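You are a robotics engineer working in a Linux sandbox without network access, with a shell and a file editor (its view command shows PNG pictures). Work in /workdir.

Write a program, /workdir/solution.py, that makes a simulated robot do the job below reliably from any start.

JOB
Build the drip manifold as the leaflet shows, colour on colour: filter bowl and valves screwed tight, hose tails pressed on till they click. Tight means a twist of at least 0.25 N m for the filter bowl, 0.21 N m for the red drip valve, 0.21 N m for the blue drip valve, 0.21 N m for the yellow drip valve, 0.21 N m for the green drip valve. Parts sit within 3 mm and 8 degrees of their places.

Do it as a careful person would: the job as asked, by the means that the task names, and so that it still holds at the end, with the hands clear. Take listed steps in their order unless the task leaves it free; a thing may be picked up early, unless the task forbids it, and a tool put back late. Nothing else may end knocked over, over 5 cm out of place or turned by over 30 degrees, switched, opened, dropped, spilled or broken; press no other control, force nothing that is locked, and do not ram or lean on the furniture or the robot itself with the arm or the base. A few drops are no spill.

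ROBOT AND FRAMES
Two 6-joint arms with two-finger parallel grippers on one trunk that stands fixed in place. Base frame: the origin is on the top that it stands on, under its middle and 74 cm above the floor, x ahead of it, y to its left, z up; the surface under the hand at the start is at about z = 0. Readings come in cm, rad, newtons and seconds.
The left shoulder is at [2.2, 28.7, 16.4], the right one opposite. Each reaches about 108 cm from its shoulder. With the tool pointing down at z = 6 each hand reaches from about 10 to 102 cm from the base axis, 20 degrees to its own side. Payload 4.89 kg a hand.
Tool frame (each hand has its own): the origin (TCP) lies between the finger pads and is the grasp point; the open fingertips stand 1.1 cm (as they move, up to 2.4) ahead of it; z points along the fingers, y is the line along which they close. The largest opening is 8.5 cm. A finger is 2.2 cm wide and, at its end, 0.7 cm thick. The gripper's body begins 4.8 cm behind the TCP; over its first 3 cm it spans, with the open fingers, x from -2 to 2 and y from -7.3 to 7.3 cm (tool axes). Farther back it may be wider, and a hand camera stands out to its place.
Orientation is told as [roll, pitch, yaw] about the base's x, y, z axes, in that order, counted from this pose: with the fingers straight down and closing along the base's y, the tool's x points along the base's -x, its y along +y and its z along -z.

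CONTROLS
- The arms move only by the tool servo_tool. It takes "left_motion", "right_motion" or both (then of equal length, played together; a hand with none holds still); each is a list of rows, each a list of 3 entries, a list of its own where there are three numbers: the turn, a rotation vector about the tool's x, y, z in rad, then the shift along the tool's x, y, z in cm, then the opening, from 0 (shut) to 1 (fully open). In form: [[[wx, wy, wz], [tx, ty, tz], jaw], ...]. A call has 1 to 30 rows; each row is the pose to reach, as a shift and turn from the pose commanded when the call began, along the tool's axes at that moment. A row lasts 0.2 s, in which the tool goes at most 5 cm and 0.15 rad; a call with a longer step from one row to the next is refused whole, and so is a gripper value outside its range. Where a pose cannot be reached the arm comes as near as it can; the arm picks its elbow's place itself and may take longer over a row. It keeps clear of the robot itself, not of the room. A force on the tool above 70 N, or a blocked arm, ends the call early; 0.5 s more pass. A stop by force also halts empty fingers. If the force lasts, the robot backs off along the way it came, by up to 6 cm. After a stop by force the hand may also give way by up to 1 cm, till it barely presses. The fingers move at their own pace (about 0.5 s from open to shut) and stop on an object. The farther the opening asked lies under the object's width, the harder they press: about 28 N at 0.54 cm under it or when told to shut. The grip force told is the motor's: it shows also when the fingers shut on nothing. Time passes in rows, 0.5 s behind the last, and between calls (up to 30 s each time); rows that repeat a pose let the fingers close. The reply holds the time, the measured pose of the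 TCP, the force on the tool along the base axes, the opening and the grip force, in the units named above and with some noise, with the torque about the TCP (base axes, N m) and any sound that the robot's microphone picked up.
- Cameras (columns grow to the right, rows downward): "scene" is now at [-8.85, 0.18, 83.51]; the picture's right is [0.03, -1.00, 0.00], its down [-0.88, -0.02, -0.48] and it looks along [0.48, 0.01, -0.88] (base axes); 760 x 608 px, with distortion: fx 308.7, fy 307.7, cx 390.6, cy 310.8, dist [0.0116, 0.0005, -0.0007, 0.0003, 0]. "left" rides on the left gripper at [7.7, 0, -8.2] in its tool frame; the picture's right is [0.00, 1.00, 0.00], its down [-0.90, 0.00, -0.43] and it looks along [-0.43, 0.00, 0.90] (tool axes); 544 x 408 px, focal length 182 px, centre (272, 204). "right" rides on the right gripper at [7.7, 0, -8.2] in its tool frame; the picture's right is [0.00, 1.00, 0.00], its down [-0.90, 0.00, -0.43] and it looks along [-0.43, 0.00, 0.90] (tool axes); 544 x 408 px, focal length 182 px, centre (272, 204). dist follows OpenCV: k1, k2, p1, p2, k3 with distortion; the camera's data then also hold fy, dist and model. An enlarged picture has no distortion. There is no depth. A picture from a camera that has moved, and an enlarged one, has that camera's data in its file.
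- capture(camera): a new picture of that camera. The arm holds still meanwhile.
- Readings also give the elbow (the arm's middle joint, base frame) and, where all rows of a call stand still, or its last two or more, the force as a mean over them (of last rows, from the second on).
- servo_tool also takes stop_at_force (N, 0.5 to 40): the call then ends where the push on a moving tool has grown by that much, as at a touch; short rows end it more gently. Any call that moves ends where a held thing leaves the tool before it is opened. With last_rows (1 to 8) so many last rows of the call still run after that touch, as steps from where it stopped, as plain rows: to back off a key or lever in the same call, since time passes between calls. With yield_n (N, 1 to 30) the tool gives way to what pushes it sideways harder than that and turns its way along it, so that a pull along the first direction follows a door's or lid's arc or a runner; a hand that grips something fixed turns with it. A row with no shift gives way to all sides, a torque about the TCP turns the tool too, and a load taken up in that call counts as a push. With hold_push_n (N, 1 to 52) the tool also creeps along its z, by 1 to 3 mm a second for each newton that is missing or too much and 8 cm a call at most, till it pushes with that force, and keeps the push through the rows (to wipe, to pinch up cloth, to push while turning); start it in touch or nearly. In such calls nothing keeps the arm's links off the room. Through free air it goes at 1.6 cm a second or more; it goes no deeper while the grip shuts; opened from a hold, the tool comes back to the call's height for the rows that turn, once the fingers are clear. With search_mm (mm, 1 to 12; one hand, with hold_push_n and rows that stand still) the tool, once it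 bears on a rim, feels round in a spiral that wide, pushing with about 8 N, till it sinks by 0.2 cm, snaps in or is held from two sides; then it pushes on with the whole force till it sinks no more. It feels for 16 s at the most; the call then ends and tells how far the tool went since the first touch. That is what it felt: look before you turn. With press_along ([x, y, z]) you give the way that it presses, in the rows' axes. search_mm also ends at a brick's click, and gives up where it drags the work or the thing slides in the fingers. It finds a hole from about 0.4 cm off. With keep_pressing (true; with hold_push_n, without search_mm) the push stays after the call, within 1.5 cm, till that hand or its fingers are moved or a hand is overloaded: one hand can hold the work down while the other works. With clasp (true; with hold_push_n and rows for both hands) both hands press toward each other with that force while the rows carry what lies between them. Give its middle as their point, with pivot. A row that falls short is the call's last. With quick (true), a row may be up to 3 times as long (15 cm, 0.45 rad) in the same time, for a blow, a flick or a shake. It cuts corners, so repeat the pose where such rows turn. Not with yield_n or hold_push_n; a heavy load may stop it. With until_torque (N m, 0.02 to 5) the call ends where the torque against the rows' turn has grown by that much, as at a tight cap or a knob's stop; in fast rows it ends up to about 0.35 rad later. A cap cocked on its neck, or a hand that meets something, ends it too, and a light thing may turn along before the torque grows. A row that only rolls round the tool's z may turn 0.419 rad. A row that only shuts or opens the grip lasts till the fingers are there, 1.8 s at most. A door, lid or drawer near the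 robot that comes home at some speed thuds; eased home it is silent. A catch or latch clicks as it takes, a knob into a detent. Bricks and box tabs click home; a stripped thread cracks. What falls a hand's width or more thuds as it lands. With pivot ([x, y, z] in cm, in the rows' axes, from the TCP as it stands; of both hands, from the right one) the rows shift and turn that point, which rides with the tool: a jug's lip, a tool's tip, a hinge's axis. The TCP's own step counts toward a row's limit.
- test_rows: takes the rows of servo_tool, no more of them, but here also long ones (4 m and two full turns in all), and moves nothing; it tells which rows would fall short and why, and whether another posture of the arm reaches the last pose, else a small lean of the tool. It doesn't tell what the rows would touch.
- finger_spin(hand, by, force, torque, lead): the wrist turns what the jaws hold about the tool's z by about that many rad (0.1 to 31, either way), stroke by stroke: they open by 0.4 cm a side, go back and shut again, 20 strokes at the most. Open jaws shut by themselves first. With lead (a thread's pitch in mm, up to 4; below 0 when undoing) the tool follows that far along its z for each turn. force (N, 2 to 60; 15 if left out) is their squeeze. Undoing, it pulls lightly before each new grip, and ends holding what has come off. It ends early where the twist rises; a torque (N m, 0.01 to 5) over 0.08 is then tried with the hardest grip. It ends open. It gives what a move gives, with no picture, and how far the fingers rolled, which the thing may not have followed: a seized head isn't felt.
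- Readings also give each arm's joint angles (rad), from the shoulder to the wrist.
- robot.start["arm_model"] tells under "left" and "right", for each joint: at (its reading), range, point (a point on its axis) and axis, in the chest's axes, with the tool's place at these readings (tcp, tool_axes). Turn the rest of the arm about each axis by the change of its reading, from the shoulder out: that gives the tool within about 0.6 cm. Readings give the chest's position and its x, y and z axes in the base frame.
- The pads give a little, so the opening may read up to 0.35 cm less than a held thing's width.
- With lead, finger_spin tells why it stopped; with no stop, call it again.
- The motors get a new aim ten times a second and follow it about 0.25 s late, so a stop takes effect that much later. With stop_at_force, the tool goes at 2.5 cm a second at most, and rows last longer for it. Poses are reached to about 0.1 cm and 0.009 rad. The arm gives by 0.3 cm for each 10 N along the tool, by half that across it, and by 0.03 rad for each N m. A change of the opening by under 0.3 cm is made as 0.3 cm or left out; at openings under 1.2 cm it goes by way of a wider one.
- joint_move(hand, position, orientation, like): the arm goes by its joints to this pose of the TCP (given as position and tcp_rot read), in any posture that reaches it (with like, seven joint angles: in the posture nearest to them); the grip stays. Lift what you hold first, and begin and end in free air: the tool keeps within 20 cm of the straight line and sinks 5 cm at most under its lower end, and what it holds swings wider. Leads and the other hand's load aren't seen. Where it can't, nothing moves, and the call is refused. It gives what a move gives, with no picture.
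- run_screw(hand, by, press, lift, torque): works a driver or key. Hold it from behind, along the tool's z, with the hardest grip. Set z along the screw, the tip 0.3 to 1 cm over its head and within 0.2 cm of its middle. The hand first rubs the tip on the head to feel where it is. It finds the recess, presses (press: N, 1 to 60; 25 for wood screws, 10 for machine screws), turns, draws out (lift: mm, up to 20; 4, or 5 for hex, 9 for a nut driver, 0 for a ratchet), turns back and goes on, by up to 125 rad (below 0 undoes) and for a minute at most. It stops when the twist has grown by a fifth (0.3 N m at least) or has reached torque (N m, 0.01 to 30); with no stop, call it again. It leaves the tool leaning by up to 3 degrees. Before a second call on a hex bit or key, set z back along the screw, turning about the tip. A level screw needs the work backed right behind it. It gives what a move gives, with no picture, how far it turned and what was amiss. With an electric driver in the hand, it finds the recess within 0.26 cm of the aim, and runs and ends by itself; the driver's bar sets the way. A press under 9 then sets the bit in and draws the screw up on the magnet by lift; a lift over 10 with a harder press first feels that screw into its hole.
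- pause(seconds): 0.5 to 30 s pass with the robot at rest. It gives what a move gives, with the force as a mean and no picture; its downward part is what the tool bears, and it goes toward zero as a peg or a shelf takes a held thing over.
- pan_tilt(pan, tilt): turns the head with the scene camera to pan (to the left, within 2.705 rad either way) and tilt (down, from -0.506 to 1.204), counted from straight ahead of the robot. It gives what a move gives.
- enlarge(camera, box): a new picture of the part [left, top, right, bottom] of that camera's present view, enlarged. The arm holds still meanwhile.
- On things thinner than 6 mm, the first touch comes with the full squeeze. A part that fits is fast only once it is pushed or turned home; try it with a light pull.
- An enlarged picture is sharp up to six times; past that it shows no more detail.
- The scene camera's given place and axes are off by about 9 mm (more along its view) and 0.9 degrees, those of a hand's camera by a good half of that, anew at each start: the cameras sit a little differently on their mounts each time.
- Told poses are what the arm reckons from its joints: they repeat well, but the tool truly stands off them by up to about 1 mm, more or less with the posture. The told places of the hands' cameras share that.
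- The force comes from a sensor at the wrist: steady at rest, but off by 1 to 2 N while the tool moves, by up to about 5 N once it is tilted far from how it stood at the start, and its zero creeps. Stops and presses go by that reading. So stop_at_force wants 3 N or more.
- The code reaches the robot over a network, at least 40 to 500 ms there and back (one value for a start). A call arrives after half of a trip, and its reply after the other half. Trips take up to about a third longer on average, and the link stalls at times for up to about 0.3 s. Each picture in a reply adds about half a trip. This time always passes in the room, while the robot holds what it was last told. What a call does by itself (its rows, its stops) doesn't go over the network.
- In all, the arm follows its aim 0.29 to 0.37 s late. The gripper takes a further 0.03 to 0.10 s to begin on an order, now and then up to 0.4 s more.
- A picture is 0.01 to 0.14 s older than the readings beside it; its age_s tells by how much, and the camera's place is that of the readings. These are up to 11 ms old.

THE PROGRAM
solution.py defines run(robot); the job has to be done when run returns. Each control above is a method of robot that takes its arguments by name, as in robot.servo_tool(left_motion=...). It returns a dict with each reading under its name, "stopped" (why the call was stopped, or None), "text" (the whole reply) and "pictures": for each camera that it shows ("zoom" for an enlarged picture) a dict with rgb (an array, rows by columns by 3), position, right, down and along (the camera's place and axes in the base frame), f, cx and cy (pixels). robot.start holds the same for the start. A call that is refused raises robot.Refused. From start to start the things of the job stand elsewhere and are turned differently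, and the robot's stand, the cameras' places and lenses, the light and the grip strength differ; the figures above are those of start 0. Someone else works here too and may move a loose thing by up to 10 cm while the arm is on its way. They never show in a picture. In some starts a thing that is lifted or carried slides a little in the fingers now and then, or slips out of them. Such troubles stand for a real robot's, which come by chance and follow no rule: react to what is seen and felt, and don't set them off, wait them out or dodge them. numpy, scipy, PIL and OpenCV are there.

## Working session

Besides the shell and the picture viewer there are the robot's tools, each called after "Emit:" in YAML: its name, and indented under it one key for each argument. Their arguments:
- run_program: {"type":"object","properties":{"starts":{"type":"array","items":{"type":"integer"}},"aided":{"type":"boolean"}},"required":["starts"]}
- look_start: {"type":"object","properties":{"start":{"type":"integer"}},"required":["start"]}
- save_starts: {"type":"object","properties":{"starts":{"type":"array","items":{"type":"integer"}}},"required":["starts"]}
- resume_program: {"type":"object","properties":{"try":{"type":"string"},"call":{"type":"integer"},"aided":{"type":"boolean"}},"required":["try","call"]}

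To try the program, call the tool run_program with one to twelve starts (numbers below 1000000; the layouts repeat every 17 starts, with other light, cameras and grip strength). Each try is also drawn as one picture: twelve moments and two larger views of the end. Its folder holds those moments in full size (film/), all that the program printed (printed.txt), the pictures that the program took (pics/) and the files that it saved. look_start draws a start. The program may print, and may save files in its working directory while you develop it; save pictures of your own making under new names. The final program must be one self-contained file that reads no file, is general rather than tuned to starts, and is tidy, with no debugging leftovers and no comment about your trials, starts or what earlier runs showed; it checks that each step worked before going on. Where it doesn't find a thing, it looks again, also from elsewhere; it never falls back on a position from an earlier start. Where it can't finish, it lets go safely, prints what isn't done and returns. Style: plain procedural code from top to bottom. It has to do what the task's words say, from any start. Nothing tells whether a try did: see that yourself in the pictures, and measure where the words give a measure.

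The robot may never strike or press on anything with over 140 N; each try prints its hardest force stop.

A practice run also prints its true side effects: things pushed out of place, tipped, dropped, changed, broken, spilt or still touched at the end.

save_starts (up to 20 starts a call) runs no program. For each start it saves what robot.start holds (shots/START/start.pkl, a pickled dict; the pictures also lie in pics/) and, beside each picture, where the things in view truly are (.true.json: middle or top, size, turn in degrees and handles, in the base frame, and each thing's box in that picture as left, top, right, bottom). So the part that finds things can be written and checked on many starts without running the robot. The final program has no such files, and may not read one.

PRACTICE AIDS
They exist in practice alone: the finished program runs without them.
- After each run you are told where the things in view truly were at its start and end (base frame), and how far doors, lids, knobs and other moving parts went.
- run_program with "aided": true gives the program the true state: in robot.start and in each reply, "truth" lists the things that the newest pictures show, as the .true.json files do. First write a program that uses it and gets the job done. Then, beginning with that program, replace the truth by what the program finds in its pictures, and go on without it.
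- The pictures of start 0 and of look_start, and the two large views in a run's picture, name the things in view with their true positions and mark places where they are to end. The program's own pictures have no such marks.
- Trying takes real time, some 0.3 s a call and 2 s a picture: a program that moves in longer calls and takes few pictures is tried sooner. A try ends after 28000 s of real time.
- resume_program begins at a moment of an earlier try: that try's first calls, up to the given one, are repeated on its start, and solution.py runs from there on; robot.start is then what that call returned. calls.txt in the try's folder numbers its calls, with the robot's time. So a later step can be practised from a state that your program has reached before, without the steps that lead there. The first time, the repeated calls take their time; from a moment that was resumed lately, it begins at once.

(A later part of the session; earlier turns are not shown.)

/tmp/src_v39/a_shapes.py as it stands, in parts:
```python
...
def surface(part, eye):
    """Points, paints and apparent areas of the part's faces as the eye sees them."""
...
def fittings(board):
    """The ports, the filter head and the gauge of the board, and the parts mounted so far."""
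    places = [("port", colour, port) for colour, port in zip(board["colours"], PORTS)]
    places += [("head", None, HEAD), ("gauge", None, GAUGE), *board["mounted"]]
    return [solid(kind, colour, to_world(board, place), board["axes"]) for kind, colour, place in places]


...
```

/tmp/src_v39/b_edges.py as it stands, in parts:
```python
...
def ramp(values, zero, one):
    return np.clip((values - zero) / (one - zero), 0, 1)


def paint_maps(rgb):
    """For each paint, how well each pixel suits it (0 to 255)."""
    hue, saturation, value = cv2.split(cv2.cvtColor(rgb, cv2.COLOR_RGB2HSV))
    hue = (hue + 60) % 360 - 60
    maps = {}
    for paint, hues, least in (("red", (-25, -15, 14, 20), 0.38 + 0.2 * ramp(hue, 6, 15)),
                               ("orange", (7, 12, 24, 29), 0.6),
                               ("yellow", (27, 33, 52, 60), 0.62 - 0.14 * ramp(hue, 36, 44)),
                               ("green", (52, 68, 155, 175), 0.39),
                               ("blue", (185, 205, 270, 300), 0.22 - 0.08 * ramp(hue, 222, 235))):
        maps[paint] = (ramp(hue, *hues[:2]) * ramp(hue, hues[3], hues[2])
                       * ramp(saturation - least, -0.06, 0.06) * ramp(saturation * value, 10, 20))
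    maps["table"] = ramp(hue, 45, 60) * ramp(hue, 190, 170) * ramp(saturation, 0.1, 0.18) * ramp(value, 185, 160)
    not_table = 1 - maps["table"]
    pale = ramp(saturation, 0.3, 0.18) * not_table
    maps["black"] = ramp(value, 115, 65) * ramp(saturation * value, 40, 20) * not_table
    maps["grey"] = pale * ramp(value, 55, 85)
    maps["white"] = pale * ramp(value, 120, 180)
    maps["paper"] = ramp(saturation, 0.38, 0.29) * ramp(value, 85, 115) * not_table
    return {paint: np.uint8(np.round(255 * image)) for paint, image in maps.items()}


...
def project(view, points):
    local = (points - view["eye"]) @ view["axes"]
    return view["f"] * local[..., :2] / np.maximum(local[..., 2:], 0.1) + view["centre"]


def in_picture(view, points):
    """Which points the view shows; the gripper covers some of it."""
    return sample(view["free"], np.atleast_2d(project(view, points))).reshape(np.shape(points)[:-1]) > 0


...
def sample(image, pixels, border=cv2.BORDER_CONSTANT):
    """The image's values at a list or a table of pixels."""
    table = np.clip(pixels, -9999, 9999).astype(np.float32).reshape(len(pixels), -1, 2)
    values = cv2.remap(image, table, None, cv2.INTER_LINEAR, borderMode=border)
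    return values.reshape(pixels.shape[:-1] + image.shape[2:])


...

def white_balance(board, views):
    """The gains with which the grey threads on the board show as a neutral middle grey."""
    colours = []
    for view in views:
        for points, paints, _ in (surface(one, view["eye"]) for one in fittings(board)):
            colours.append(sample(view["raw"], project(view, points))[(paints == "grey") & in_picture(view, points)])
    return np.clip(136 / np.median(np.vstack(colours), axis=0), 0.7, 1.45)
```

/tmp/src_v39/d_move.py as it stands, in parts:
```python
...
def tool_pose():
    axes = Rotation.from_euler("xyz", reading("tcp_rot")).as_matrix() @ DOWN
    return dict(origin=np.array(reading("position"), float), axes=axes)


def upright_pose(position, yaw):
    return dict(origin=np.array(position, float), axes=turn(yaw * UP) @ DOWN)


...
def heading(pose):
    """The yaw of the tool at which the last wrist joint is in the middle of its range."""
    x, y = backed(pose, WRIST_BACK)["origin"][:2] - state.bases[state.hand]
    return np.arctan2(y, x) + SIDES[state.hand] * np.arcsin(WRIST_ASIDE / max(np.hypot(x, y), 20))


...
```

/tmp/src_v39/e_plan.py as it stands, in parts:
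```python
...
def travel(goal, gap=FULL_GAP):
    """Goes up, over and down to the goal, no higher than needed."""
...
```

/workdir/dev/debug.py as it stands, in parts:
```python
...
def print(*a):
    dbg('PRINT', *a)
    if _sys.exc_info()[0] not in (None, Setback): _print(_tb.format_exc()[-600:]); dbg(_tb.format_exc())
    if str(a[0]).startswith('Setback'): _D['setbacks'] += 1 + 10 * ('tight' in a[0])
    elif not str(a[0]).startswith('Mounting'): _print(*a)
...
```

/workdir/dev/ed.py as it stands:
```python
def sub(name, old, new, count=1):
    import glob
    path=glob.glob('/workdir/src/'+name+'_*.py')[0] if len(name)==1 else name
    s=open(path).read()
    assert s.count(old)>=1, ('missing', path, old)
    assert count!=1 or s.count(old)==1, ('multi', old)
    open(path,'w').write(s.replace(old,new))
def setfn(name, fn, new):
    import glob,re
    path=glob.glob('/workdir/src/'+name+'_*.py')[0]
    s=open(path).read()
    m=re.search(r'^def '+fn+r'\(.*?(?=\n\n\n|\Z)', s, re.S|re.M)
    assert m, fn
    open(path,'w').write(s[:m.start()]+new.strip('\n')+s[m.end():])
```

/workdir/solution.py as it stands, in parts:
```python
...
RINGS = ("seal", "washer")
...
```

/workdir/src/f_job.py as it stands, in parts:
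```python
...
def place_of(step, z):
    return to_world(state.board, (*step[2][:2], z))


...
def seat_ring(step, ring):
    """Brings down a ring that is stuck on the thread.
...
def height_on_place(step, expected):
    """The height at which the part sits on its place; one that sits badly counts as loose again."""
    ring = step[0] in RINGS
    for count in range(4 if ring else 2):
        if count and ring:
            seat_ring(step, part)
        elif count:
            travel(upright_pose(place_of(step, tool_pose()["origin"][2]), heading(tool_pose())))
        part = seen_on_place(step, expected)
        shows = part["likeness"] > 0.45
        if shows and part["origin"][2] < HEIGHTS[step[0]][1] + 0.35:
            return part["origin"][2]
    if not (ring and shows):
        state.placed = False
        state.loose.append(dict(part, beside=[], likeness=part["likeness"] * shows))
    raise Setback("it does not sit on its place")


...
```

```bash
cd /workdir; cat src/d_move.py; cat dev/t43.py; cat dev/ed.py
```

```text
# ---------------------------------------------------------------- the arms

SIDES = {"left": 1, "right": -1}
FULL_GAP = 8.5
WRIST_BACK, WRIST_ASIDE, MAX_TWIST = 24.2, 12.7, 2.9
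KEEP_OUT, ARM_REACH = 27, 79
# Parts of the hand camera's picture: all that lies beside the fingers, and somewhat more.
NARROW, WIDE = (118, 0, 426, 231), (90, 0, 454, 273)

state = SimpleNamespace()


class Setback(Exception):
    """A step did not work out; the caller looks again and retries."""


def no_room(purpose):
    """The setback of a hand that cannot get where it should; places that it shunned get another chance."""
    state.cramped, state.bumps = [*state.cramped, state.hand], []
    return Setback(f"there is no room {purpose}")


def begin(robot):
    """Sets up what the program knows of the robot and, as yet, of the table."""
    state.robot, state.readings, state.sounds = robot, dict(robot.start), ""
    state.board, state.leaflet, state.bare, state.loose = None, None, None, []
    state.hand, state.held, state.placed = None, None, False
    # What setbacks have taught: grips that failed, places the fingers hit, hands without room, false sightings.
    state.tried, state.bumps, state.cramped, state.mirages = [], [], [], []
    state.bases, state.gaps, state.cameras, state.fixes, state.gains = {}, {}, {}, {}, {}
    for hand in SIDES:
        state.hand = hand
        picture, pose = robot.start["pictures"][hand], tool_pose()
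        axes = np.array([picture["right"], picture["down"], picture["along"]]).T
        state.cameras[hand] = dict(eye=to_local(pose, picture["position"]), axes=pose["axes"].T @ axes,
                                   f=picture["f"], centre=np.array([picture["cx"], picture["cy"]], float))
        state.bases[hand] = np.add(robot.start["arm_model"][hand]["point"][0], robot.start["chest position"])[:2]
        state.gaps[hand], state.fixes[hand], state.gains[hand] = FULL_GAP, np.zeros(6), np.ones(3)


def command(control, **arguments):
    reply = getattr(state.robot, control)(**arguments)
    state.readings.update(reply)
    state.sounds += str(reply.get("heard") or "")
    return reply


def reading(name):
    """The last reading of the hand at work."""
    return state.readings[f"{state.hand}_{name}"]


def tool_pose():
    axes = Rotation.from_euler("xyz", reading("tcp_rot")).as_matrix() @ DOWN
    return dict(origin=np.array(reading("position"), float), axes=axes)


def upright_pose(position, yaw):
    return dict(origin=np.array(position, float), axes=turn(yaw * UP) @ DOWN)


def backed(pose, distance):
    return dict(pose, origin=pose["origin"] - distance * pose["axes"][:, 2])


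def raised(pose, z):
    return moved(pose, max(0, z - pose["origin"][2]) * UP)


def tip_ahead(gap):
    """How far the fingertips stand ahead of the TCP; they swing forward as they close."""
    return -3.28 + np.sqrt(5.7 ** 2 - (0.49 * gap - 0.5) ** 2)


def finger_boxes(gap):
    """Tips, fingers, knuckles and links as x, y and z ranges in the tool frame."""
    tip, half = tip_ahead(gap), gap / 2
    return [((-depth, depth), sorted((side * inner, side * outer)), zs) for side in (-1, 1)
            for depth, inner, outer, zs in ((1.1, half, half + 0.75, (tip - 0.7, tip)),
                                            (1.1, half, half + 1.4, (tip - 3.7, tip - 0.7)),
                                            (2, half, half + 3.3, (-4.5, tip - 3.7)),
                                            (2, 0, 5.3 + 0.5 * half, (-6, -4.3)),
                                            (2, 0, 6.4 + 0.24 * half, (-7, -6)))]


def off_base(position, least, most=np.inf):
    """The position, moved so that its distance from the arm's own base lies in that range."""
    outward = np.r_[position[:2] - state.bases[state.hand], 0]
    return position - outward + unit(outward) * np.clip(np.linalg.norm(outward), least, most)


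def heading(pose):
    """The yaw of the tool at which the last wrist joint is in the middle of its range."""
    x, y = backed(pose, WRIST_BACK)["origin"][:2] - state.bases[state.hand]
    return np.arctan2(y, x) + SIDES[state.hand] * np.arcsin(WRIST_ASIDE / max(np.hypot(x, y), 20))


def attitude(pose):
    """The tool's lean as a rotation vector, and how far the wrist is twisted from its middle."""
    lean = swing(-UP, pose["axes"][:, 2])
    level = turn(-lean) @ pose["axes"] @ DOWN
    return lean, (np.arctan2(level[1, 0], level[0, 0]) - heading(pose) + np.pi) % (2 * np.pi) - np.pi


def line(start, goal, step=4.0):
    """Poses from start to goal that keep the wrist in its range and off the arm's own base."""
    ends, radii = [], [KEEP_OUT]
    for pose in (start, goal):
        lean, twist = attitude(pose)
        ends.append(np.r_[pose["origin"], lean, heading(pose) + twist])
        radii.append(np.linalg.norm(pose["origin"][:2] - state.bases[state.hand]))
    change = ends[1] - ends[0]
    count = int(max(np.linalg.norm(change[:3]) / step, (np.linalg.norm(change[3:6]) + abs(change[6])) / 0.14)) + 1
    return [dict(origin=off_base(values[:3], min(radii)), axes=turn(values[3:6]) @ turn(values[6] * UP) @ DOWN)
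            for values in np.linspace(*ends, count + 1)[1:]]


def row(rotation, shift, gap):
    return [[float(v) for v in rotation], [float(v) for v in shift], float(np.clip(gap / FULL_GAP, 0, 1))]


def still_rows(count, gap):
    return [row((0, 0, 0), (0, 0, 0), gap)] * count


def rows_through(start, poses, gap):
    rows, last = [], np.zeros(3)
    for pose in poses:
        rotation = Rotation.from_matrix(start["axes"].T @ pose["axes"]).as_rotvec()
        ways = rotation, rotation - 2 * np.pi * unit(rotation)
        last = ways[np.linalg.norm(ways - last, axis=1).argmin()]
        rows.append(row(last.round(6), to_local(start, pose["origin"]).round(6), gap))
    return rows


def fingers_empty():
    return reading("finger_gap") < 0.15


def servo(rows, **options):
    """Plays rows; raises a Setback if the held part is gone afterwards."""
    reply = command("servo_tool", **{f"{state.hand}_motion": rows}, **options)
    state.gaps[state.hand] = rows[-1][2] * FULL_GAP
    if state.held and fingers_empty():
        raise Setback("it slipped out of the fingers")
    return reply


def follow(poses, gap=None, guard=None):
    """Moves through the poses. With a guard force, returns whether a touch stopped the move."""
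    start, options = tool_pose(), {"stop_at_force": guard} if guard else {}
    for first in range(0, len(poses), 22):
        chunk = poses[first:first + 22]
        reply = servo(rows_through(start, chunk, state.gaps[state.hand] if gap is None else gap), **options)
        if reply["stopped"] and guard:
            return True
        if reply["stopped"]:
            raise Setback(reply["stopped"])
        if np.linalg.norm(tool_pose()["origin"] - chunk[-1]["origin"]) > 2.5:
            raise no_room("for the arm")
        start = chunk[-1]
    return False


def move(goal, gap=None, guard=None, step=4.0):
    return follow(line(tool_pose(), goal, step), gap, guard)


def settle(goal):
    """Takes out what is left of the error after a move."""
    for _ in range(2):
        command("pause", seconds=0.5)
        if np.linalg.norm(backed(tool_pose(), -2)["origin"] - backed(goal, -2)["origin"]) < 0.06:
            return
        move(goal)


def set_gap(gap):
    if gap > 0:
        state.held = None
    servo(still_rows(1, gap))
    return reading("finger_gap")


def reachable(poses):
    """Asks the robot whether the tool can go over the top to the first pose and on through the rest."""
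    start = tool_pose()
    way = line(raised(start, 20), raised(poses[0], 20))[::-1][::4][::-1] + poses
    reply = command("test_rows", **{f"{state.hand}_motion": rows_through(start, way, state.gaps[state.hand])})
    return "every row is in reach" in reply["text"]


def look(box=NARROW):
    """A view from the hand's camera, with what the gripper and its load cover marked."""
    picture = command("enlarge", camera=state.hand, box=[float(edge) for edge in box])["pictures"]["zoom"]
    view = make_view(picture, state.fixes[state.hand], state.gains[state.hand])
    cover = [to_world(tool_pose(), grid(*ranges)) for ranges in finger_boxes(reading("finger_gap"))]
    if state.held:
        cover.append(skin(compose(tool_pose(), state.held)))
    return dict(view, whole=view["free"], free=blanked(view, view["free"], cover))


def look_at(points, margin):
    """An enlarged view of the points, with a margin in cm round them."""
    camera, points = state.cameras[state.hand], to_local(tool_pose(), np.atleast_2d(points))
    pixels, size = project(camera, points), 2 * camera["centre"]
    half = np.ptp(pixels, axis=0) / 2 + margin * camera["f"] / np.linalg.norm(points - camera["eye"], axis=1).min()
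    half = size * np.clip((half / size).max(), 0.09, 0.5)
    centre = np.clip((pixels.min(0) + pixels.max(0)) / 2, half, size - half)
    return look(np.r_[centre - half, centre + half])


# survey regression with/without white balance
from lib import *
from multiprocessing import Pool
G=pickle.load(open('/tmp/grey.pkl','rb'))
start=pickle.load(open('/workdir/shots/0/start.pkl','rb'))
def work(k):
    run,s=k; P=pickle.load(open(f'/workdir/runs/{run}_start{s}/pics.pkl','rb'))
    idx=[i for i,p in enumerate(P) if 'calibrate' in p['tag']]; nxt=P[idx[-1]+1]; fix={p['cam']:p['fix'] for p in P}; P=P[:idx[-1]+1]
    for p in P: p['rgb']=cv2.imdecode(p['rgb'],1)
    T=truths(P); txt=f'{run} {s}'; res=[]
    gains={h:white_balance(nxt['board'],[make_view(P[i],fix[h]) for i in idx if P[i]['cam']==h]) for h in SIDES}
    for wb in (0,1):
        begin(SimpleNamespace(start=start)); state.board=nxt['board']
        V=[]
        for p in P[:12]:
            v=make_view(p,fix[p['cam']],gains[p['cam']] if wb else np.ones(3))
            v['free']=blanked(v,v['free'],[to_world(p['tool'],grid(*r)) for r in finger_boxes(p['gap'])]); V.append(v)
        if wb:
            state.leaflet=detect_leaflet(V)
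            if not state.leaflet: txt+=' NOLEAF'; state.leaflet=nxt['leaflet']
            txt+=f" leaf {np.linalg.norm(state.leaflet['origin']-nxt['leaflet']['origin']):.1f}"
            state.loose=[dict(solid(k_,c,-50*UP,np.eye(3)),likeness=0) for k_,c,_ in steps()]; take_stock(V)
        else: state.loose=nxt['loose']
        bare=bare_table(V); bad=[]
        for p in state.loose:
            ts=[t for t in T if kc(t['name'])==name_of(p)]
            e=min([np.linalg.norm(middle(p)-t['centre']) for t in ts] or [0])
            if e>0.7: bad.append(f"{p['colour'][0]}{p['kind'][:2]}{e:.1f}")
        L=[p['likeness'] for p in state.loose]
        txt+=f" | min {min(L):.2f} mean {np.mean(L):.2f} bare {bare.sum()*0.04:.0f} {bad}"; res.append(np.packbits(bare))
    print(txt,flush=True); return k,res
if __name__=='__main__':
    ks=[k for k in G if k[0]<'030' or k[1] in '119 156 164 160 142 112 151 162 155'.split()]
    with Pool(2) as pool: pickle.dump(dict(pool.map(work,ks,1)),open('/tmp/bare.pkl','wb'))
def sub(name, old, new, count=1):
    import glob
    path=glob.glob('/workdir/src/'+name+'_*.py')[0] if len(name)==1 else name
    s=open(path).read()
    assert s.count(old)>=1, ('missing', path, old)
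    assert count!=1 or s.count(old)==1, ('multi', old)
    open(path,'w').write(s.replace(old,new))
def setfn(name, fn, new):
    import glob,re
    path=glob.glob('/workdir/src/'+name+'_*.py')[0]
    s=open(path).read()
    m=re.search(r'^def '+fn+r'\(.*?(?=\n\n\n|\Z)', s, re.S|re.M)
    assert m, fn
    open(path,'w').write(s[:m.start()]+new.strip('\n')+s[m.end():])
```

```bash
cd /workdir; cat src/e_plan.py
```

```text
# ---------------------------------------------------------------- planning

# For each kind of part, its width where it is gripped and the height of that place.
GRIPS = {"screen": (2.76, 3.3), "seal": (0.8, 0.22), "bowl": (5.15, 4.0),
         "washer": (3.3, 0.22), "valve": (3.2, 1.55), "tail": (2.88, 1.55)}
NECKS = {"valve": ((2.7, 3.6), (1.6, 5.05)), "tail": ((2.7, 2.7), (1.14, 4.3))}
SEAL_WALL = 2.39
# Angles between tool and part, with their costs. Up to END_ON the part can go straight to
# its place; a steeper grip first stands it on the table, or lays it down to be gripped anew.
END_ON = 0.45
SLANTS = [(0, 0), (0.97, 2.8), (1.1, 3), (-0.77, 3), (1.2, 4.4), (-0.87, 4.4), (-1.0, 6), (-1.17, 6), (2.5, 7)]
SLANTS += [(sign * slant, cost) for sign in (-1, 1) for slant, cost in
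           ((0.17, 0.5), (0.35, 1.3), (0.6, 3), (1.35, 6), (1.57, 6), (1.69, 6), (1.9, 6), (2.15, 7))]
MAP_CELL, MAP_CORNER, MAP_SIZE = 0.2, np.array([-10, -80]), np.array([500, 800])
MAP_PLACES = grid(*(MAP_CORNER[i] + MAP_CELL * np.arange(MAP_SIZE[i]) for i in (0, 1)), [0]).reshape(*MAP_SIZE, 3)
CLUTTER = 6.0
HOVER = 9.0
YAWS = np.arange(24) * np.pi / 12


def cells(points):
    return tuple(np.clip(np.round((points[..., :2] - MAP_CORNER) / MAP_CELL), 0, MAP_SIZE - 1).astype(int).T)


def near(place, radius):
    return np.linalg.norm(MAP_PLACES[..., :2] - place[:2], axis=2) < radius


def widened(image, margin):
    size = 2 * round(margin / MAP_CELL) + 1
    return cv2.dilate(image, cv2.getStructuringElement(cv2.MORPH_ELLIPSE, (size, size)))


def heights_of(point_sets):
    heights, points = np.zeros(MAP_SIZE, np.float32), np.vstack(point_sets)
    np.maximum.at(heights, cells(points), points[:, 2])
    return cv2.morphologyEx(heights, cv2.MORPH_CLOSE, np.ones((4, 4), np.uint8))


def board_points(board):
    """The top of the board's plate and of its pipes."""
    slabs = [((-BOARD_HALF[0], BOARD_HALF[0]), (-BOARD_HALF[1], BOARD_HALF[1]), BOARD_TOP),
             ((-5, 6.2), (-13.2, -10), PIPE_TOP)]
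    slabs += [((x - 1.6, x + 1.6), (-13.2, 13.2), PIPE_TOP) for x in (PORTS[0][0], HEAD[0])]
    return to_world(board, np.vstack([grid(span(*xs, 0.4), span(*ys, 0.4), [z]) for xs, ys, z in slabs]))


def bare_table(views):
    """The cells in which the table shows, or would show but for the things of the job."""
    shown = np.max([sample(view["paint"]["table"] * view["free"], project(view, MAP_PLACES)) for view in views], 0)
    on_table = [skin(part) for part in state.loose if skin(part)[:, 2].min() < 0.5]
    covered = heights_of([board_points(state.board)] + on_table)
    return (cv2.GaussianBlur(shown / 255, (0, 0), 4) > 0.3) | (widened(covered, 1) > 0)


def leaflet_points(leaflet):
    """The top of the leaflet, which stands like a tent."""
    tent = grid(span(-0.3, LEAFLET_DEPTH, 0.2), span(-LEAFLET_HALF - 0.3, LEAFLET_HALF + 0.3, 0.4), [0])
    tent[:, 2] = 1 + np.interp(tent[:, 0], (0, LEAFLET_RISE[0], LEAFLET_DEPTH), (0, LEAFLET_RISE[2], 0))
    return to_world(leaflet, tent)


def can_rest(part):
    """Whether a part could lie like that: neither sunk into the table, the board or the leaflet nor in the air."""
    points, bodies = skin(part), [board_points(state.board), leaflet_points(state.leaflet)]
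    supports = bodies + [skin(one) for one in fittings(state.board)]
    over_bodies, over_supports = (points[:, 2] - heights_of(sets)[cells(points)] for sets in (bodies, supports))
    return points[:, 2].min() > -0.8 and np.percentile(over_bodies, 65) > -0.5 and over_supports.min() < 3


def height_map(without=None):
    """How high things stand on the table; where the table doesn't show, unknown clutter may."""
    solids = fittings(state.board) + [part for part in state.loose if part is not without]
    things = heights_of([board_points(state.board), leaflet_points(state.leaflet), *state.bumps, *map(skin, solids)])
    ground = np.where(state.bare, 0, CLUTTER)
    if without:
        ground[near(middle(without), 8)] = skin(without)[:, 2].min() - (0.9 if without["kind"] in RINGS else -0.1)
    return np.where(things > 0, np.maximum(things, ground), ground).astype(np.float32)


def box_points(ranges, step):
    points = grid(*(span(*ends, step) for ends in ranges))
    return points[((points == points[0]) | (points == points[-1])).any(1)]


@lru_cache
def gripper_points(gap):
    """Points on the gripper in its tool frame, and how far above other things each has to stay."""
    body = [((-3.9, 3.9), (-3.9, 3.9), (-20, -7)), ((-2, 2), (-7, 7), (-10.5, -7)),
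            ((-5.7, -3), (-1.8, 1.8), (-12.5, -8)), ((3, 10.8), (-2.6, 2.6), (-12.2, -7.8))]
    fingers = np.vstack([box_points(ranges, 0.6) for ranges in finger_boxes(gap)])
    body = np.vstack([box_points(ranges, 1.2) for ranges in body])
    return np.vstack([fingers, body]), np.r_[np.where(fingers[:, 2] < -1.2, 0.3, 0), np.full(len(body), 2.0)]


def underside(pose, gripper):
    """Points of the gripper and the wrist that have to stay above the height map."""
    points, slack = gripper
    yaw = heading(pose)
    aside = np.array([-np.sin(yaw), np.cos(yaw), 0])
    inward = unit(np.cross(aside, pose["axes"][:, 2]))
    offsets = np.array([(0, 0), (10, 0), (10, 6), (10, 13)]) @ [inward, SIDES[state.hand] * aside]
    wrist = backed(pose, WRIST_BACK)["origin"] + offsets[:, None] + circle(6, -7, 8)
    return np.vstack([to_world(pose, points) - np.outer(slack, UP), wrist.reshape(-1, 3)])


def room_maps(heights):
    """The height map with less and less room round things, and the cost of having no more than that."""
    return [(widened(heights, margin), cost) for margin, cost in ((1.2, 0), (0.6, 0.6), (0.2, 2.2), (0, 7))]


def pose_cost(pose, gripper, maps):
    """What speaks against a pose: little room, a lean, a wrist near its base or its limit."""
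    lean, twist = attitude(pose)
    if np.linalg.norm(lean) > 1.05 or abs(twist) > MAX_TWIST - 0.1:
        return np.inf
    points = underside(pose, gripper)
    where = cells(points)
    tight = min([cost for heights, cost in maps if (points[:, 2] > heights[where]).all()], default=np.inf)
    reach = np.linalg.norm(backed(pose, WRIST_BACK)["origin"][:2] - state.bases[state.hand])
    repeats = sum(np.abs(np.diag(axes.T @ pose["axes"])).min() > 0.9 for axes in state.tried)
    return tight + 2 * np.linalg.norm(lean) + 0.1 * abs(twist) + 0.8 * max(0, KEEP_OUT - reach) + 2 * repeats


def cheapest_reachable(options, purpose):
    """The cheapest of the options whose poses the arm can reach."""
    options = [option for option in options if option["cost"] < np.inf]
    wrists = np.array([backed(option["pose"], WRIST_BACK)["origin"] for option in options])
    costs = np.array([option["cost"] for option in options])
    for _ in range(min(len(options), 30)):
        best = costs.argmin()
        if reachable([backed(options[best]["pose"], HOVER), options[best]["pose"], *options[best].get("then", [])]):
            return options[best]
        costs += 0.7 * (np.linalg.norm(wrists - wrists[best], axis=1) < 4)
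        costs[best] = np.inf
    raise no_room(purpose)


def grasp_pose(point, axes, width, depth):
    """The tool's pose when the fingertips, shut to that width, reach that deep past the point."""
    return backed(dict(origin=point, axes=axes), tip_ahead(width) - depth)


def grasps(part):
    """Ways to grip a part: round its side at several slants, or by its two ends."""
    axis, (width, height) = part["axes"][:, 2], GRIPS[part["kind"]]
    level = unit(np.cross(UP, axis) + [0, 1e-4, 0])
    for azimuth in YAWS:
        frame = np.c_[np.cross(level, axis), level, axis] @ turn(azimuth * UP)
        for slant, cost in SLANTS:
            axes = frame @ turn([0, slant, 0]) @ DOWN
            if "lever" in part and abs(slant) < END_ON:
                cost += 6 * ramp(abs(part["lever"] @ axes[:, 1]), 0.25, 0.75) ** 2
            for depth in (0.6, 1.0) if abs(slant) > END_ON else (0.6,):
                pose = grasp_pose(part["origin"] + height * axis, axes, width, depth)
                yield dict(pose=pose, width=width, depth=depth, slant=slant, cost=cost + 0.6 - depth)
            for neck_width, neck_height in NECKS.get(part["kind"], ()) if abs(slant) > END_ON else ():
                for depth in (0.3, 0.1 - 0.55 * abs(np.cos(slant))):
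                    pose = grasp_pose(part["origin"] + neck_height * axis, axes, neck_width, depth)
                    yield dict(pose=pose, width=neck_width, depth=depth, slant=None, cost=12 - neck_width - 3 * depth)
        for sign in (-1, 1) if part["kind"] not in RINGS else ():
            length = SHAPES[part["kind"]]["height"]
            pose = grasp_pose(middle(part), frame @ turn([sign * np.pi / 2, 0, 0]) @ DOWN, length, 0.8)
            yield dict(pose=pose, width=length, depth=0.8, slant=None, cost=8)


def wall_grasps(seal):
    """The soft seal stays round only if it is pinched by its wall, best where that stands highest."""
    (width, height), axis = GRIPS["seal"], seal["axes"][:, 2]
    for axes in (turn(yaw * UP) @ DOWN for yaw in YAWS):
        for outward in np.outer((-1, 1), unit(np.cross(axis, axes[:, 0]))):
            pose = grasp_pose(seal["origin"] + SEAL_WALL * outward + height * axis, axes, width, 0.45)
            yield dict(pose=pose, width=width, slant=0, cost=-20 * outward[2])


def rim_grasps(seal):
    """Ways to put the fingers round the outside of a level seal."""
    width = 2 * SHAPES["seal"]["radius"]
    for yaw in YAWS:
        yield dict(pose=grasp_pose(seal["origin"], turn(yaw * UP) @ DOWN, width, 0.6), width=width, slant=0, cost=0)


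def tight_grasps(part):
    """For a tight spot: grips with the fingers opened less, or set a little to one side."""
    for grasp in grasps(part):
        for aside in (-0.6, 0, 0.6):
            pose = moved(grasp["pose"], aside * grasp["pose"]["axes"][:, 0])
            yield dict(grasp, pose=pose, play=0.6, cost=grasp["cost"] + 3 * abs(aside))


def fits_between(part, grasp):
    """Whether the fingers can close to the grasp's width without meeting a thicker piece of the part."""
    x, y, z = to_local(grasp["pose"], skin(part)).T
    in_the_way = (np.abs(x) < 1.15) & (z < tip_ahead(grasp["width"]) + 0.05) & (2 * np.abs(y) > grasp["width"] + 0.45)
    return part["kind"] in RINGS or not in_the_way.any()


def plan_grasp(part, ways):
    """The best of the ways to grip the part.

    The height map errs on the safe side, so at a pinch the fingers may feel their way a little below it.
    """
    heights = height_map(without=part)
    maps = room_maps(heights) + [(heights - 0.6, 16), (heights - 1.3, 22)]
    options = [option for option in ways(part) if option["pose"]["axes"][2, 2] < -0.49 and fits_between(part, option)]
    for option in options:
        option["gap"] = option["width"] + option.get("play", 1.2)
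        option["cost"] += pose_cost(option["pose"], gripper_points(option["gap"]), maps)
    if ways is grasps and min(option["cost"] for option in options) > 16:
        return plan_grasp(part, tight_grasps)
    return cheapest_reachable(options, "to grip it")


def pose_holding(place, axes):
    """The tool's pose, turned little from those axes, that holds the part upright at the place."""
    axes = turn(swing(axes @ state.held["axes"][:, 2], UP)) @ axes
    return dict(origin=place - axes @ state.held["origin"], axes=axes)


def plan_on_board(place, poses, costs, gap):
    """The best of the poses, which have those costs of their own, for work at a place on the board."""
    heights = height_map()
    heights[near(place, 3.2) | (heights < PIPE_TOP + 0.1)] = 0
    maps, gripper = room_maps(heights), gripper_points(gap)
    options = [dict(pose=pose, cost=cost + pose_cost(pose, gripper, maps)) for pose, cost in zip(poses, costs)]
    return cheapest_reachable(options, "at its place")["pose"]


def plan_placing(place):
    """The tool's axes for putting the held part on its place, best with the camera along the board."""
    along = state.board["axes"][:, 1] * -np.sign(to_local(state.board, place)[1])
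    poses = [pose_holding(place, state.board["axes"] @ turn(yaw * UP) @ DOWN) for yaw in YAWS[::2]]
    costs = [-1.5 * pose["axes"][:, 0] @ along for pose in poses]
    return plan_on_board(place, poses, costs, reading("finger_gap") + 0.9)["axes"]


def resting_poses():
    """Poses of the tool, with costs, that stand or lay the held part on the table at the origin."""
    gap = reading("finger_gap")
    tips = np.vstack([grid(*ranges) for ranges in finger_boxes(gap) + finger_boxes(gap + 1.2)]) + 0.05 * UP
    for yaw in np.arange(16) * np.pi / 8:
        pose = upright_pose((0, 0, 0), yaw)
        axis = pose["axes"] @ state.held["axes"][:, 2]
        upright, slant = swing(axis, UP), angle_between(axis, UP)
        # A part that is let go slightly askew settles on its foot by itself, a ring from any slant.
        ways = [(upright * (1 - askew / max(slant, 0.3)), 4 * askew, False) for askew in (0, 0.17, 0.28)]
        ways.append((swing(axis, unit(axis * (1, 1, 0) + [1e-6, 0, 0])), 8, True))
        for rotation, cost, lying in [(0.3 * upright, 0, False)] if state.held["kind"] in RINGS else ways:
            leaning = moved(pose, 0, rotation)
            part = compose(leaning, state.held)
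            lowest = min(skin(part)[:, 2].min(), to_world(leaning, tips)[:, 2].min())
            drop = skin(part)[:, 2].min() - lowest
            yield moved(leaning, -np.r_[middle(part)[:2], lowest]), cost + 20 * drop, lying


def plan_set_down():
    """A pose that leaves the held part on free table: standing, else lying handy for the next grip."""
    heights = height_map()
    maps, gripper = room_maps(heights), gripper_points(reading("finger_gap") + 1.2)
    room = cv2.distanceTransform(np.uint8(heights <= 0), cv2.DIST_L2, 5) * MAP_CELL
    sites = [site for site in grid(np.arange(14, 66, 3), np.arange(-60, 61, 3), [0])
             if room[cells(site)] > 4.5 and np.linalg.norm(site[:2] - state.bases[state.hand]) > KEEP_OUT + 2]
    site_costs = [0.03 * np.linalg.norm(site - tool_pose()["origin"]) - 0.3 * min(room[cells(site)], 8)
                  for site in sites]
    options = []
    for pose, cost, lying in resting_poses():
        if underside(pose, gripper)[:len(gripper[0]), 2].min() < 0:
            continue
        again = [grasp["pose"] for grasp in (grasps(compose(pose, state.held)) if lying else ())
                 if grasp["slant"] in (1.1, -0.77)]
        again = [one for one in again if abs(one["axes"][2, 1]) < 0.1 and one["axes"][2, 2] < 0.1]
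        for index in np.argsort(site_costs)[:40]:
            option = dict(pose=moved(pose, sites[index]))
            option["cost"] = cost + site_costs[index] + pose_cost(option["pose"], gripper, maps)
            if lying and option["cost"] < np.inf:
                for then in (moved(one, sites[index]) for one in again[::2]):
                    options.append(dict(option, then=[then], cost=option["cost"] + pose_cost(then, gripper, maps)))
            else:
                options.append(option)
    return cheapest_reachable(options, "to set it down")["pose"]


def clear_height(poses):
    """The least height of the TCP at which the gripper and its load pass well over everything."""
    if state.bare is None:
        return SURVEY_Z
    heights = widened(height_map(), 2.5)
    points, slack = gripper_points(reading("finger_gap") if state.held else FULL_GAP)
    load = skin(state.held) if state.held else gripper_points(3)[0]
    gripper = np.vstack([points, load]), np.r_[slack, np.zeros(len(load))]
    return 2.5 + max((heights[cells(points)] - points[:, 2]).max() + pose["origin"][2]
                     for pose, points in ((pose, underside(pose, gripper)) for pose in poses))


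def travel(goal, gap=FULL_GAP):
    """Goes up, over and down to the goal, no higher than needed."""
    start = tool_pose()
    z = clear_height([start] + line(start, goal))
    corners = [start, raised(start, z), raised(goal, z), goal]
    follow([pose for a, b in zip(corners, corners[1:]) for pose in line(a, b)], 0 if state.held else gap)
```

```bash
cd /workdir; cat > /tmp/e.py <<'E'
import sys; sys.path.insert(0,'dev')
from ed import *
sub('b','''    pale = ramp(saturation, 0.3, 0.18) * not_table
''','''    bluish_shade = 0.06 * ramp(hue, 185, 205) * ramp(hue, 300, 270)
    pale = ramp(saturation - bluish_shade, 0.3, 0.18) * not_table
''')
setfn('b','white_balance','''
def white_balance(board, views):
    """The gains with which the grey threads on the board show as a middle grey.

    Only half of their colour cast is taken out, since shade and direct light differ in colour.
    """
    colours = []
    for view in views:
        for points, paints, _ in (surface(one, view["eye"]) for one in fittings(board)):
            colours.append(sample(view["raw"], project(view, points))[(paints == "grey") & in_picture(view, points)])
    gains = np.clip(136 / np.median(np.vstack(colours), axis=0), 0.7, 1.45)
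    return (gains + gains.mean()) / 2
''')
sub('f','''    for count in range(4 if ring else 2):
        if count and ring:
            seat_ring(step, part)
        elif count:
            travel(upright_pose(place_of(step, tool_pose()["origin"][2]), heading(tool_pose())))
''','''    for count in range(4 if ring else 3):
        if count and ring:
            seat_ring(step, part)
        elif count:
            other_side = heading(tool_pose()) + 1.1 * (-1) ** count
            travel(upright_pose(place_of(step, tool_pose()["origin"][2]), other_side))
''')
E
python /tmp/e.py; tail -c 300 src/b_edges.py | cat -A | tail -5; cat dev/xbuild.sh dev/build.sh; cat dev/x6.py | head -40
```

```text
paints, _ in (surface(one, view["eye"]) for one in fittings(board)):$
            colours.append(sample(view["raw"], project(view, points))[(paints == "grey") & in_picture(view, points)])$
    gains = np.clip(136 / np.median(np.vstack(colours), axis=0), 0.7, 1.45)$
    return (gains + gains.mean()) / 2#!/bin/bash
cd /workdir; dev/build.sh >/dev/null; cat $1 >> solution.py; echo "LIMIT=$2" >> solution.py; cat dev/debug.py >> solution.py; python3 -m py_compile solution.py
#!/bin/bash
# usage: build.sh [LIMIT]   (without LIMIT: the clean program)
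cd /workdir
python3 - <<'PY'
import glob
open('solution.py','w').write('\n\n\n'.join(open(f).read().strip('\n') for f in sorted(glob.glob('src/[a-y]_*.py')))+'\n')
PY
if [ -n "$1" ]; then echo "LIMIT=$1; STOP_AFTER=${2:-99}" >> solution.py; cat dev/debug.py >> solution.py; fi
python3 -m py_compile solution.py && wc -l solution.py
def run(robot):
    begin(robot)
    for hand in SIDES: use(hand)
    attempt(get_bearings, SURVEYS[0], 1)
    step=[s for s in steps() if s[:2]==('valve','green')][0]
    state.tried, state.bumps, state.cramped, state.placed = [], [], [], False
    def go(step):
        if state.held: set_down()
        fetch(step[:2])
    print('RESULT', attempt(go, step, 4))
```

```bash
cd /workdir; cat > dev/x7.py <<'E'


_seen, _count = seen_on_place, [0]
def seen_on_place(step, height):
    part = _seen(step, height)
    if step[0] in RINGS:
        return part
    _count[0] += 1
    print('VIEW', step[1], step[0], _count[0] % 3, round(part['likeness'], 2), round(part['origin'][2], 2))
    return part if _count[0] % 3 == 0 else dict(part, likeness=0.1)
E
dev/build.sh; cat dev/x7.py >> solution.py; python3 -m py_compile solution.py
```

```text
1746 solution.py
```

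Emit:
run_program:
  starts: [334,162]

```text
start 334: the program ran to its end; ended at 1752 s after 1115 calls; force stops 0; side effects: none; picture: runs/041_start334/film.png
truly, at the start (base frame, cm): manifold board middle [32.3, 2.0, 4.0], turned -90.0 degrees; filter seal middle [44.8, 23.5, 1.9], turned -90.0 degrees; filter screen middle [42.0, 33.8, 3.7], turned 101.0 degrees; valve washer middle [36.8, 31.0, 1.9], turned -90.0 degrees; valve washer middle [36.8, 23.5, 1.9], turned -90.0 degrees; valve washer middle [29.8, 31.0, 1.9], turned -90.0 degrees; valve washer middle [29.8, 23.5, 1.9], turned -90.0 degrees; filter bowl middle [45.8, 47.3, 4.0], turned 91.0 degrees; red drip valve middle [32.4, -32.2, 3.8], turned -13.0 degrees; red hose tail middle [29.9, -25.3, 3.4], turned 105.0 degrees; blue drip valve middle [47.7, -9.7, 2.9], turned 174.0 degrees; blue hose tail middle [46.5, -21.3, 3.4], turned -1.0 degrees; yellow drip valve middle [46.5, -40.3, 3.8], turned -157.0 degrees; yellow hose tail middle [29.8, -18.7, 3.4], turned -68.0 degrees; green drip valve middle [54.9, -27.5, 1.5], turned -105.0 degrees; green hose tail middle [38.0, -28.4, 3.4], turned 180.0 degrees
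truly, at the end (base frame, cm): manifold board middle [32.5, 1.5, 4.0], turned -91.0 degrees; filter seal middle [37.3, 8.1, 6.4], turned 58.0 degrees; filter screen middle [37.2, 8.0, 9.0], turned -170.0 degrees; valve washer middle [29.3, 11.4, 6.4], turned 27.0 degrees; valve washer middle [29.0, -8.4, 6.4], turned -167.0 degrees; filter bowl middle [37.2, 8.0, 10.0], turned 139.0 degrees; red drip valve middle [29.3, 11.4, 9.5], turned 20.0 degrees; red hose tail middle [29.3, 11.4, 13.1], turned -165.0 degrees; blue drip valve middle [29.2, 4.9, 9.5], turned 134.0 degrees; blue hose tail middle [29.2, 4.8, 13.1], turned 73.0 degrees; yellow drip valve middle [29.1, -1.7, 9.5], turned 150.0 degrees; yellow hose tail middle [29.1, -1.8, 13.1], turned 159.0 degrees; green drip valve middle [28.9, -8.4, 9.5], turned -25.0 degrees; green hose tail middle [29.0, -8.4, 13.1], turned 89.0 degrees; brown shorts middle [31.1, -58.2, 3.2], its own corners (two of the hem, then the upper outer ends) [[26.8, -54.3, 0.1], [28.8, -65.0, 0.1], [31.6, -66.1, 2.3], [22.5, -55.0, 0.1]], the middle of its top edge [32.4, -66.2, 5.1], 21% lying open; filter parts board middle [33.3, 31.9, 1.1], turned -90.0 degrees
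Mounting the white screen.
VIEW white screen 1 0.86 6.21
VIEW white screen 2 0.91 6.18
VIEW white screen 0 0.85 6.18
Mounting the orange seal.
Mounting the black bowl.
VIEW black bowl 1 0.89 7.35
VIEW black bowl 2 0.88 7.38
VIEW black bowl 0 0.87 7.33
VIEW black bowl 1 0.9 6.73
VIEW black bowl 2 0.87 6.77
VIEW black bowl 0 0.9 6.73
Mounting the orange washer.
Mounting the orange washer.
Mounting the orange washer.
Mounting the orange washer.
Mounting the green valve.
VIEW green valve 1 0.92 7.1
VIEW green valve 2 0.93 7.14
VIEW green valve 0 0.91 7.12
VIEW green valve 1 0.92 6.6
VIEW green valve 2 0.89 6.65
VIEW green valve 0 0.95 6.58
Mounting the yellow valve.
VIEW yellow valve 1 0.9 7.09
VIEW yellow valve 2 0.91 7.08
VIEW yellow valve 0 0.95 7.06
VIEW yellow valve 1 0.84 6.54
VIEW yellow valve 2 0.92 6.56
VIEW yellow valve 0 0.94 6.52
Mounting the blue valve.
VIEW blue valve 1 0.9 7.1
VIEW blue valve 2 0.91 7.1
VIEW blue valve 0 0.92 7.09
VIEW blue valve 1 0.88 6.61
VIEW blue valve 2 0.91 6.59
VIEW blue valve 0 0.92 6.56
Mounting the red valve.
VIEW red valve 1 0.86 7.08
VIEW red valve 2 0.89 7.07
VIEW red valve 0 0.91 7.09
VIEW red valve 1 0.85 6.5
VIEW red valve 2 0.86 6.52
VIEW red valve 0 0.88 6.49
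Mounting the green tail.
VIEW green tail 1 0.84 10.79
VIEW green tail 2 0.85 10.87
VIEW green tail 0 0.8 10.69
VIEW green tail 1 0.83 10.63
VIEW green tail 2 0.86 10.68
VIEW green tail 0 0.83 10.61
Mounting the yellow tail.
VIEW yellow tail 1 0.88 10.82
VIEW yellow tail 2 0.83 10.74
VIEW yellow tail 0 0.86 10.69
VIEW yellow tail 1 0.88 10.65
VIEW yellow tail 2 0.82 10.64
VIEW yellow tail 0 0.87 10.63
Mounting the blue tail.
VIEW blue tail 1 0.84 10.82
VIEW blue tail 2 0.86 10.83
VIEW blue tail 0 0.86 10.82
VIEW blue tail 1 0.86 10.63
VIEW blue tail 2 0.86 10.66
VIEW blue tail 0 0.87 10.65
Mounting the red tail.
VIEW red tail 1 0.85 10.82
VIEW red tail 2 0.79 10.79
VIEW red tail 0 0.86 10.82
VIEW red tail 1 0.82 10.65
VIEW red tail 2 0.79 10.67
VIEW red tail 0 0.85 10.61
The manifold is built.

start 162: the program ran to its end; ended at 1492 s after 1004 calls; force stops 0; side effects: none; picture: runs/041_start162/film.png
truly, at the start (base frame, cm): manifold board middle [32.3, 2.0, 4.0], turned -90.0 degrees; filter seal middle [44.8, 23.5, 1.9], turned -90.0 degrees; filter screen middle [31.2, 42.5, 3.7], turned -108.0 degrees; valve washer middle [36.8, 31.0, 1.9], turned -90.0 degrees; valve washer middle [36.8, 23.5, 1.9], turned -90.0 degrees; valve washer middle [29.8, 31.0, 1.9], turned -90.0 degrees; valve washer middle [29.8, 23.5, 1.9], turned -90.0 degrees; filter bowl middle [46.1, 46.7, 4.1], turned 12.0 degrees; red drip valve middle [42.6, -29.8, 3.8], turned -146.0 degrees; red hose tail middle [37.1, -26.5, 3.4], turned 77.0 degrees; blue drip valve middle [47.8, -18.7, 3.8], turned 116.0 degrees; blue hose tail middle [30.5, -27.9, 3.4], turned 126.0 degrees; yellow drip valve middle [46.9, -40.7, 3.8], turned 88.0 degrees; yellow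 hose tail middle [34.2, -20.8, 3.4], turned 29.0 degrees; green drip valve middle [34.3, -33.5, 3.8], turned 103.0 degrees; green hose tail middle [56.5, -26.6, 2.5], turned -100.0 degrees
truly, at the end (base frame, cm): manifold board middle [31.4, 2.1, 4.0], turned -91.0 degrees; filter seal middle [36.1, 8.6, 6.4], turned -81.0 degrees; valve washer middle [28.1, -1.2, 6.4], turned 177.0 degrees; valve washer middle [28.0, -7.7, 6.4], turned -166.0 degrees; valve washer middle [28.2, 12.0, 6.4], turned 29.0 degrees; filter bowl middle [36.1, 8.6, 10.0], turned 18.0 degrees; red drip valve middle [28.2, 11.9, 9.5], turned 9.0 degrees; red hose tail middle [28.2, 12.0, 13.1], turned 166.0 degrees; blue drip valve middle [28.1, 5.5, 9.5], turned 152.0 degrees; blue hose tail middle [28.1, 5.4, 13.1], turned -145.0 degrees; yellow drip valve middle [28.0, -1.3, 9.5], turned 3.0 degrees; yellow hose tail middle [28.0, -1.2, 13.1], turned -47.0 degrees; green drip valve middle [27.9, -7.9, 9.5], turned -25.0 degrees; green hose tail middle [27.9, -7.8, 13.1], turned 124.0 degrees; brown shorts middle [31.1, -58.2, 3.2], its own corners (two of the hem, then the upper outer ends) [[26.8, -54.3, 0.1], [28.8, -65.0, 0.1], [31.6, -66.1, 2.3], [22.5, -55.0, 0.1]], the middle of its top edge [32.4, -66.2, 5.1], 21% lying open; filter parts board middle [33.3, 32.0, 1.1], turned -90.0 degrees
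Mounting the white screen.
VIEW white screen 1 0.81 6.16
VIEW white screen 2 0.95 6.21
VIEW white screen 0 0.93 6.17
Mounting the orange seal.
Mounting the black bowl.
VIEW black bowl 1 0.88 7.4
VIEW black bowl 2 0.94 7.38
VIEW black bowl 0 0.89 7.36
VIEW black bowl 1 0.87 6.76
VIEW black bowl 2 0.91 6.73
VIEW black bowl 0 0.89 6.75
Mounting the orange washer.
Mounting the orange washer.
Mounting the orange washer.
Mounting the orange washer.
Mounting the green valve.
VIEW green valve 1 0.92 7.17
VIEW green valve 2 0.91 7.18
VIEW green valve 0 0.92 7.04
VIEW green valve 1 0.91 6.62
VIEW green valve 2 0.89 6.67
VIEW green valve 0 0.92 6.54
Mounting the yellow valve.
VIEW yellow valve 1 0.89 7.11
VIEW yellow valve 2 0.9 7.09
VIEW yellow valve 0 0.9 7.06
VIEW yellow valve 1 0.9 6.57
VIEW yellow valve 2 0.9 6.56
VIEW yellow valve 0 0.86 6.54
Mounting the blue valve.
VIEW blue valve 1 0.89 7.1
VIEW blue valve 2 0.89 7.11
VIEW blue valve 0 0.91 7.07
VIEW blue valve 1 0.89 6.61
VIEW blue valve 2 0.9 6.59
VIEW blue valve 0 0.87 6.63
Mounting the red valve.
VIEW red valve 1 0.83 7.14
VIEW red valve 2 0.87 7.12
VIEW red valve 0 0.85 7.15
VIEW red valve 1 0.89 6.65
VIEW red valve 2 0.86 6.56
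VIEW red valve 0 0.88 6.58
Mounting the green tail.
VIEW green tail 1 0.86 10.85
VIEW green tail 2 0.83 10.77
VIEW green tail 0 0.83 10.64
VIEW green tail 1 0.83 10.6
VIEW green tail 2 0.84 10.67
VIEW green tail 0 0.82 10.58
Mounting the yellow tail.
VIEW yellow tail 1 0.86 10.74
VIEW yellow tail 2 0.85 10.86
VIEW yellow tail 0 0.83 10.75
VIEW yellow tail 1 0.85 10.64
VIEW yellow tail 2 0.84 10.65
VIEW yellow tail 0 0.84 10.63
Mounting the blue tail.
VIEW blue tail 1 0.83 10.74
VIEW blue tail 2 0.84 10.78
VIEW blue tail 0 0.82 10.75
VIEW blue tail 1 0.83 10.66
VIEW blue tail 2 0.83 10.64
VIEW blue tail 0 0.85 10.65
Mounting the red tail.
VIEW red tail 1 0.84 10.74
VIEW red tail 2 0.82 10.64
VIEW red tail 0 0.85 10.82
VIEW red tail 1 0.87 10.67
VIEW red tail 2 0.85 10.64
VIEW red tail 0 0.87 10.65
The manifold is built.
```

```bash
cd /workdir; dev/build.sh; cp solution.py /tmp/solution_v40.py; rm -rf /tmp/src_v40; cp -r src /tmp/src_v40; diff solution.py /tmp/solution_v39.py; free -m; df -h /workdir | tail -1
```

```text
1746 solution.py
272,273c272
<     bluish_shade = 0.06 * ramp(hue, 185, 205) * ramp(hue, 300, 270)
<     pale = ramp(saturation - bluish_shade, 0.3, 0.18) * not_table
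---
>     pale = ramp(saturation, 0.3, 0.18) * not_table
442,445c441
<     """The gains with which the grey threads on the board show as a middle grey.
< 
<     Only half of their colour cast is taken out, since shade and direct light differ in colour.
<     """
---
>     """The gains with which the grey threads on the board show as a neutral middle grey."""
450,451c446
<     gains = np.clip(136 / np.median(np.vstack(colours), axis=0), 0.7, 1.45)
<     return (gains + gains.mean()) / 2
---
>     return np.clip(136 / np.median(np.vstack(colours), axis=0), 0.7, 1.45)
1586c1581
<     for count in range(4 if ring else 3):
---
>     for count in range(4 if ring else 2):
1590,1591c1585
<             other_side = heading(tool_pose()) + 1.1 * (-1) ** count
<             travel(upright_pose(place_of(step, tool_pose()["origin"][2]), other_side))
---
>             travel(upright_pose(place_of(step, tool_pose()["origin"][2]), heading(tool_pose())))
               total        used        free      shared  buff/cache   available
Mem:            3984         417        3405          13         434        3567
Swap:              0           0           0
/dev/vda        252G   13G   70G  15% /
```

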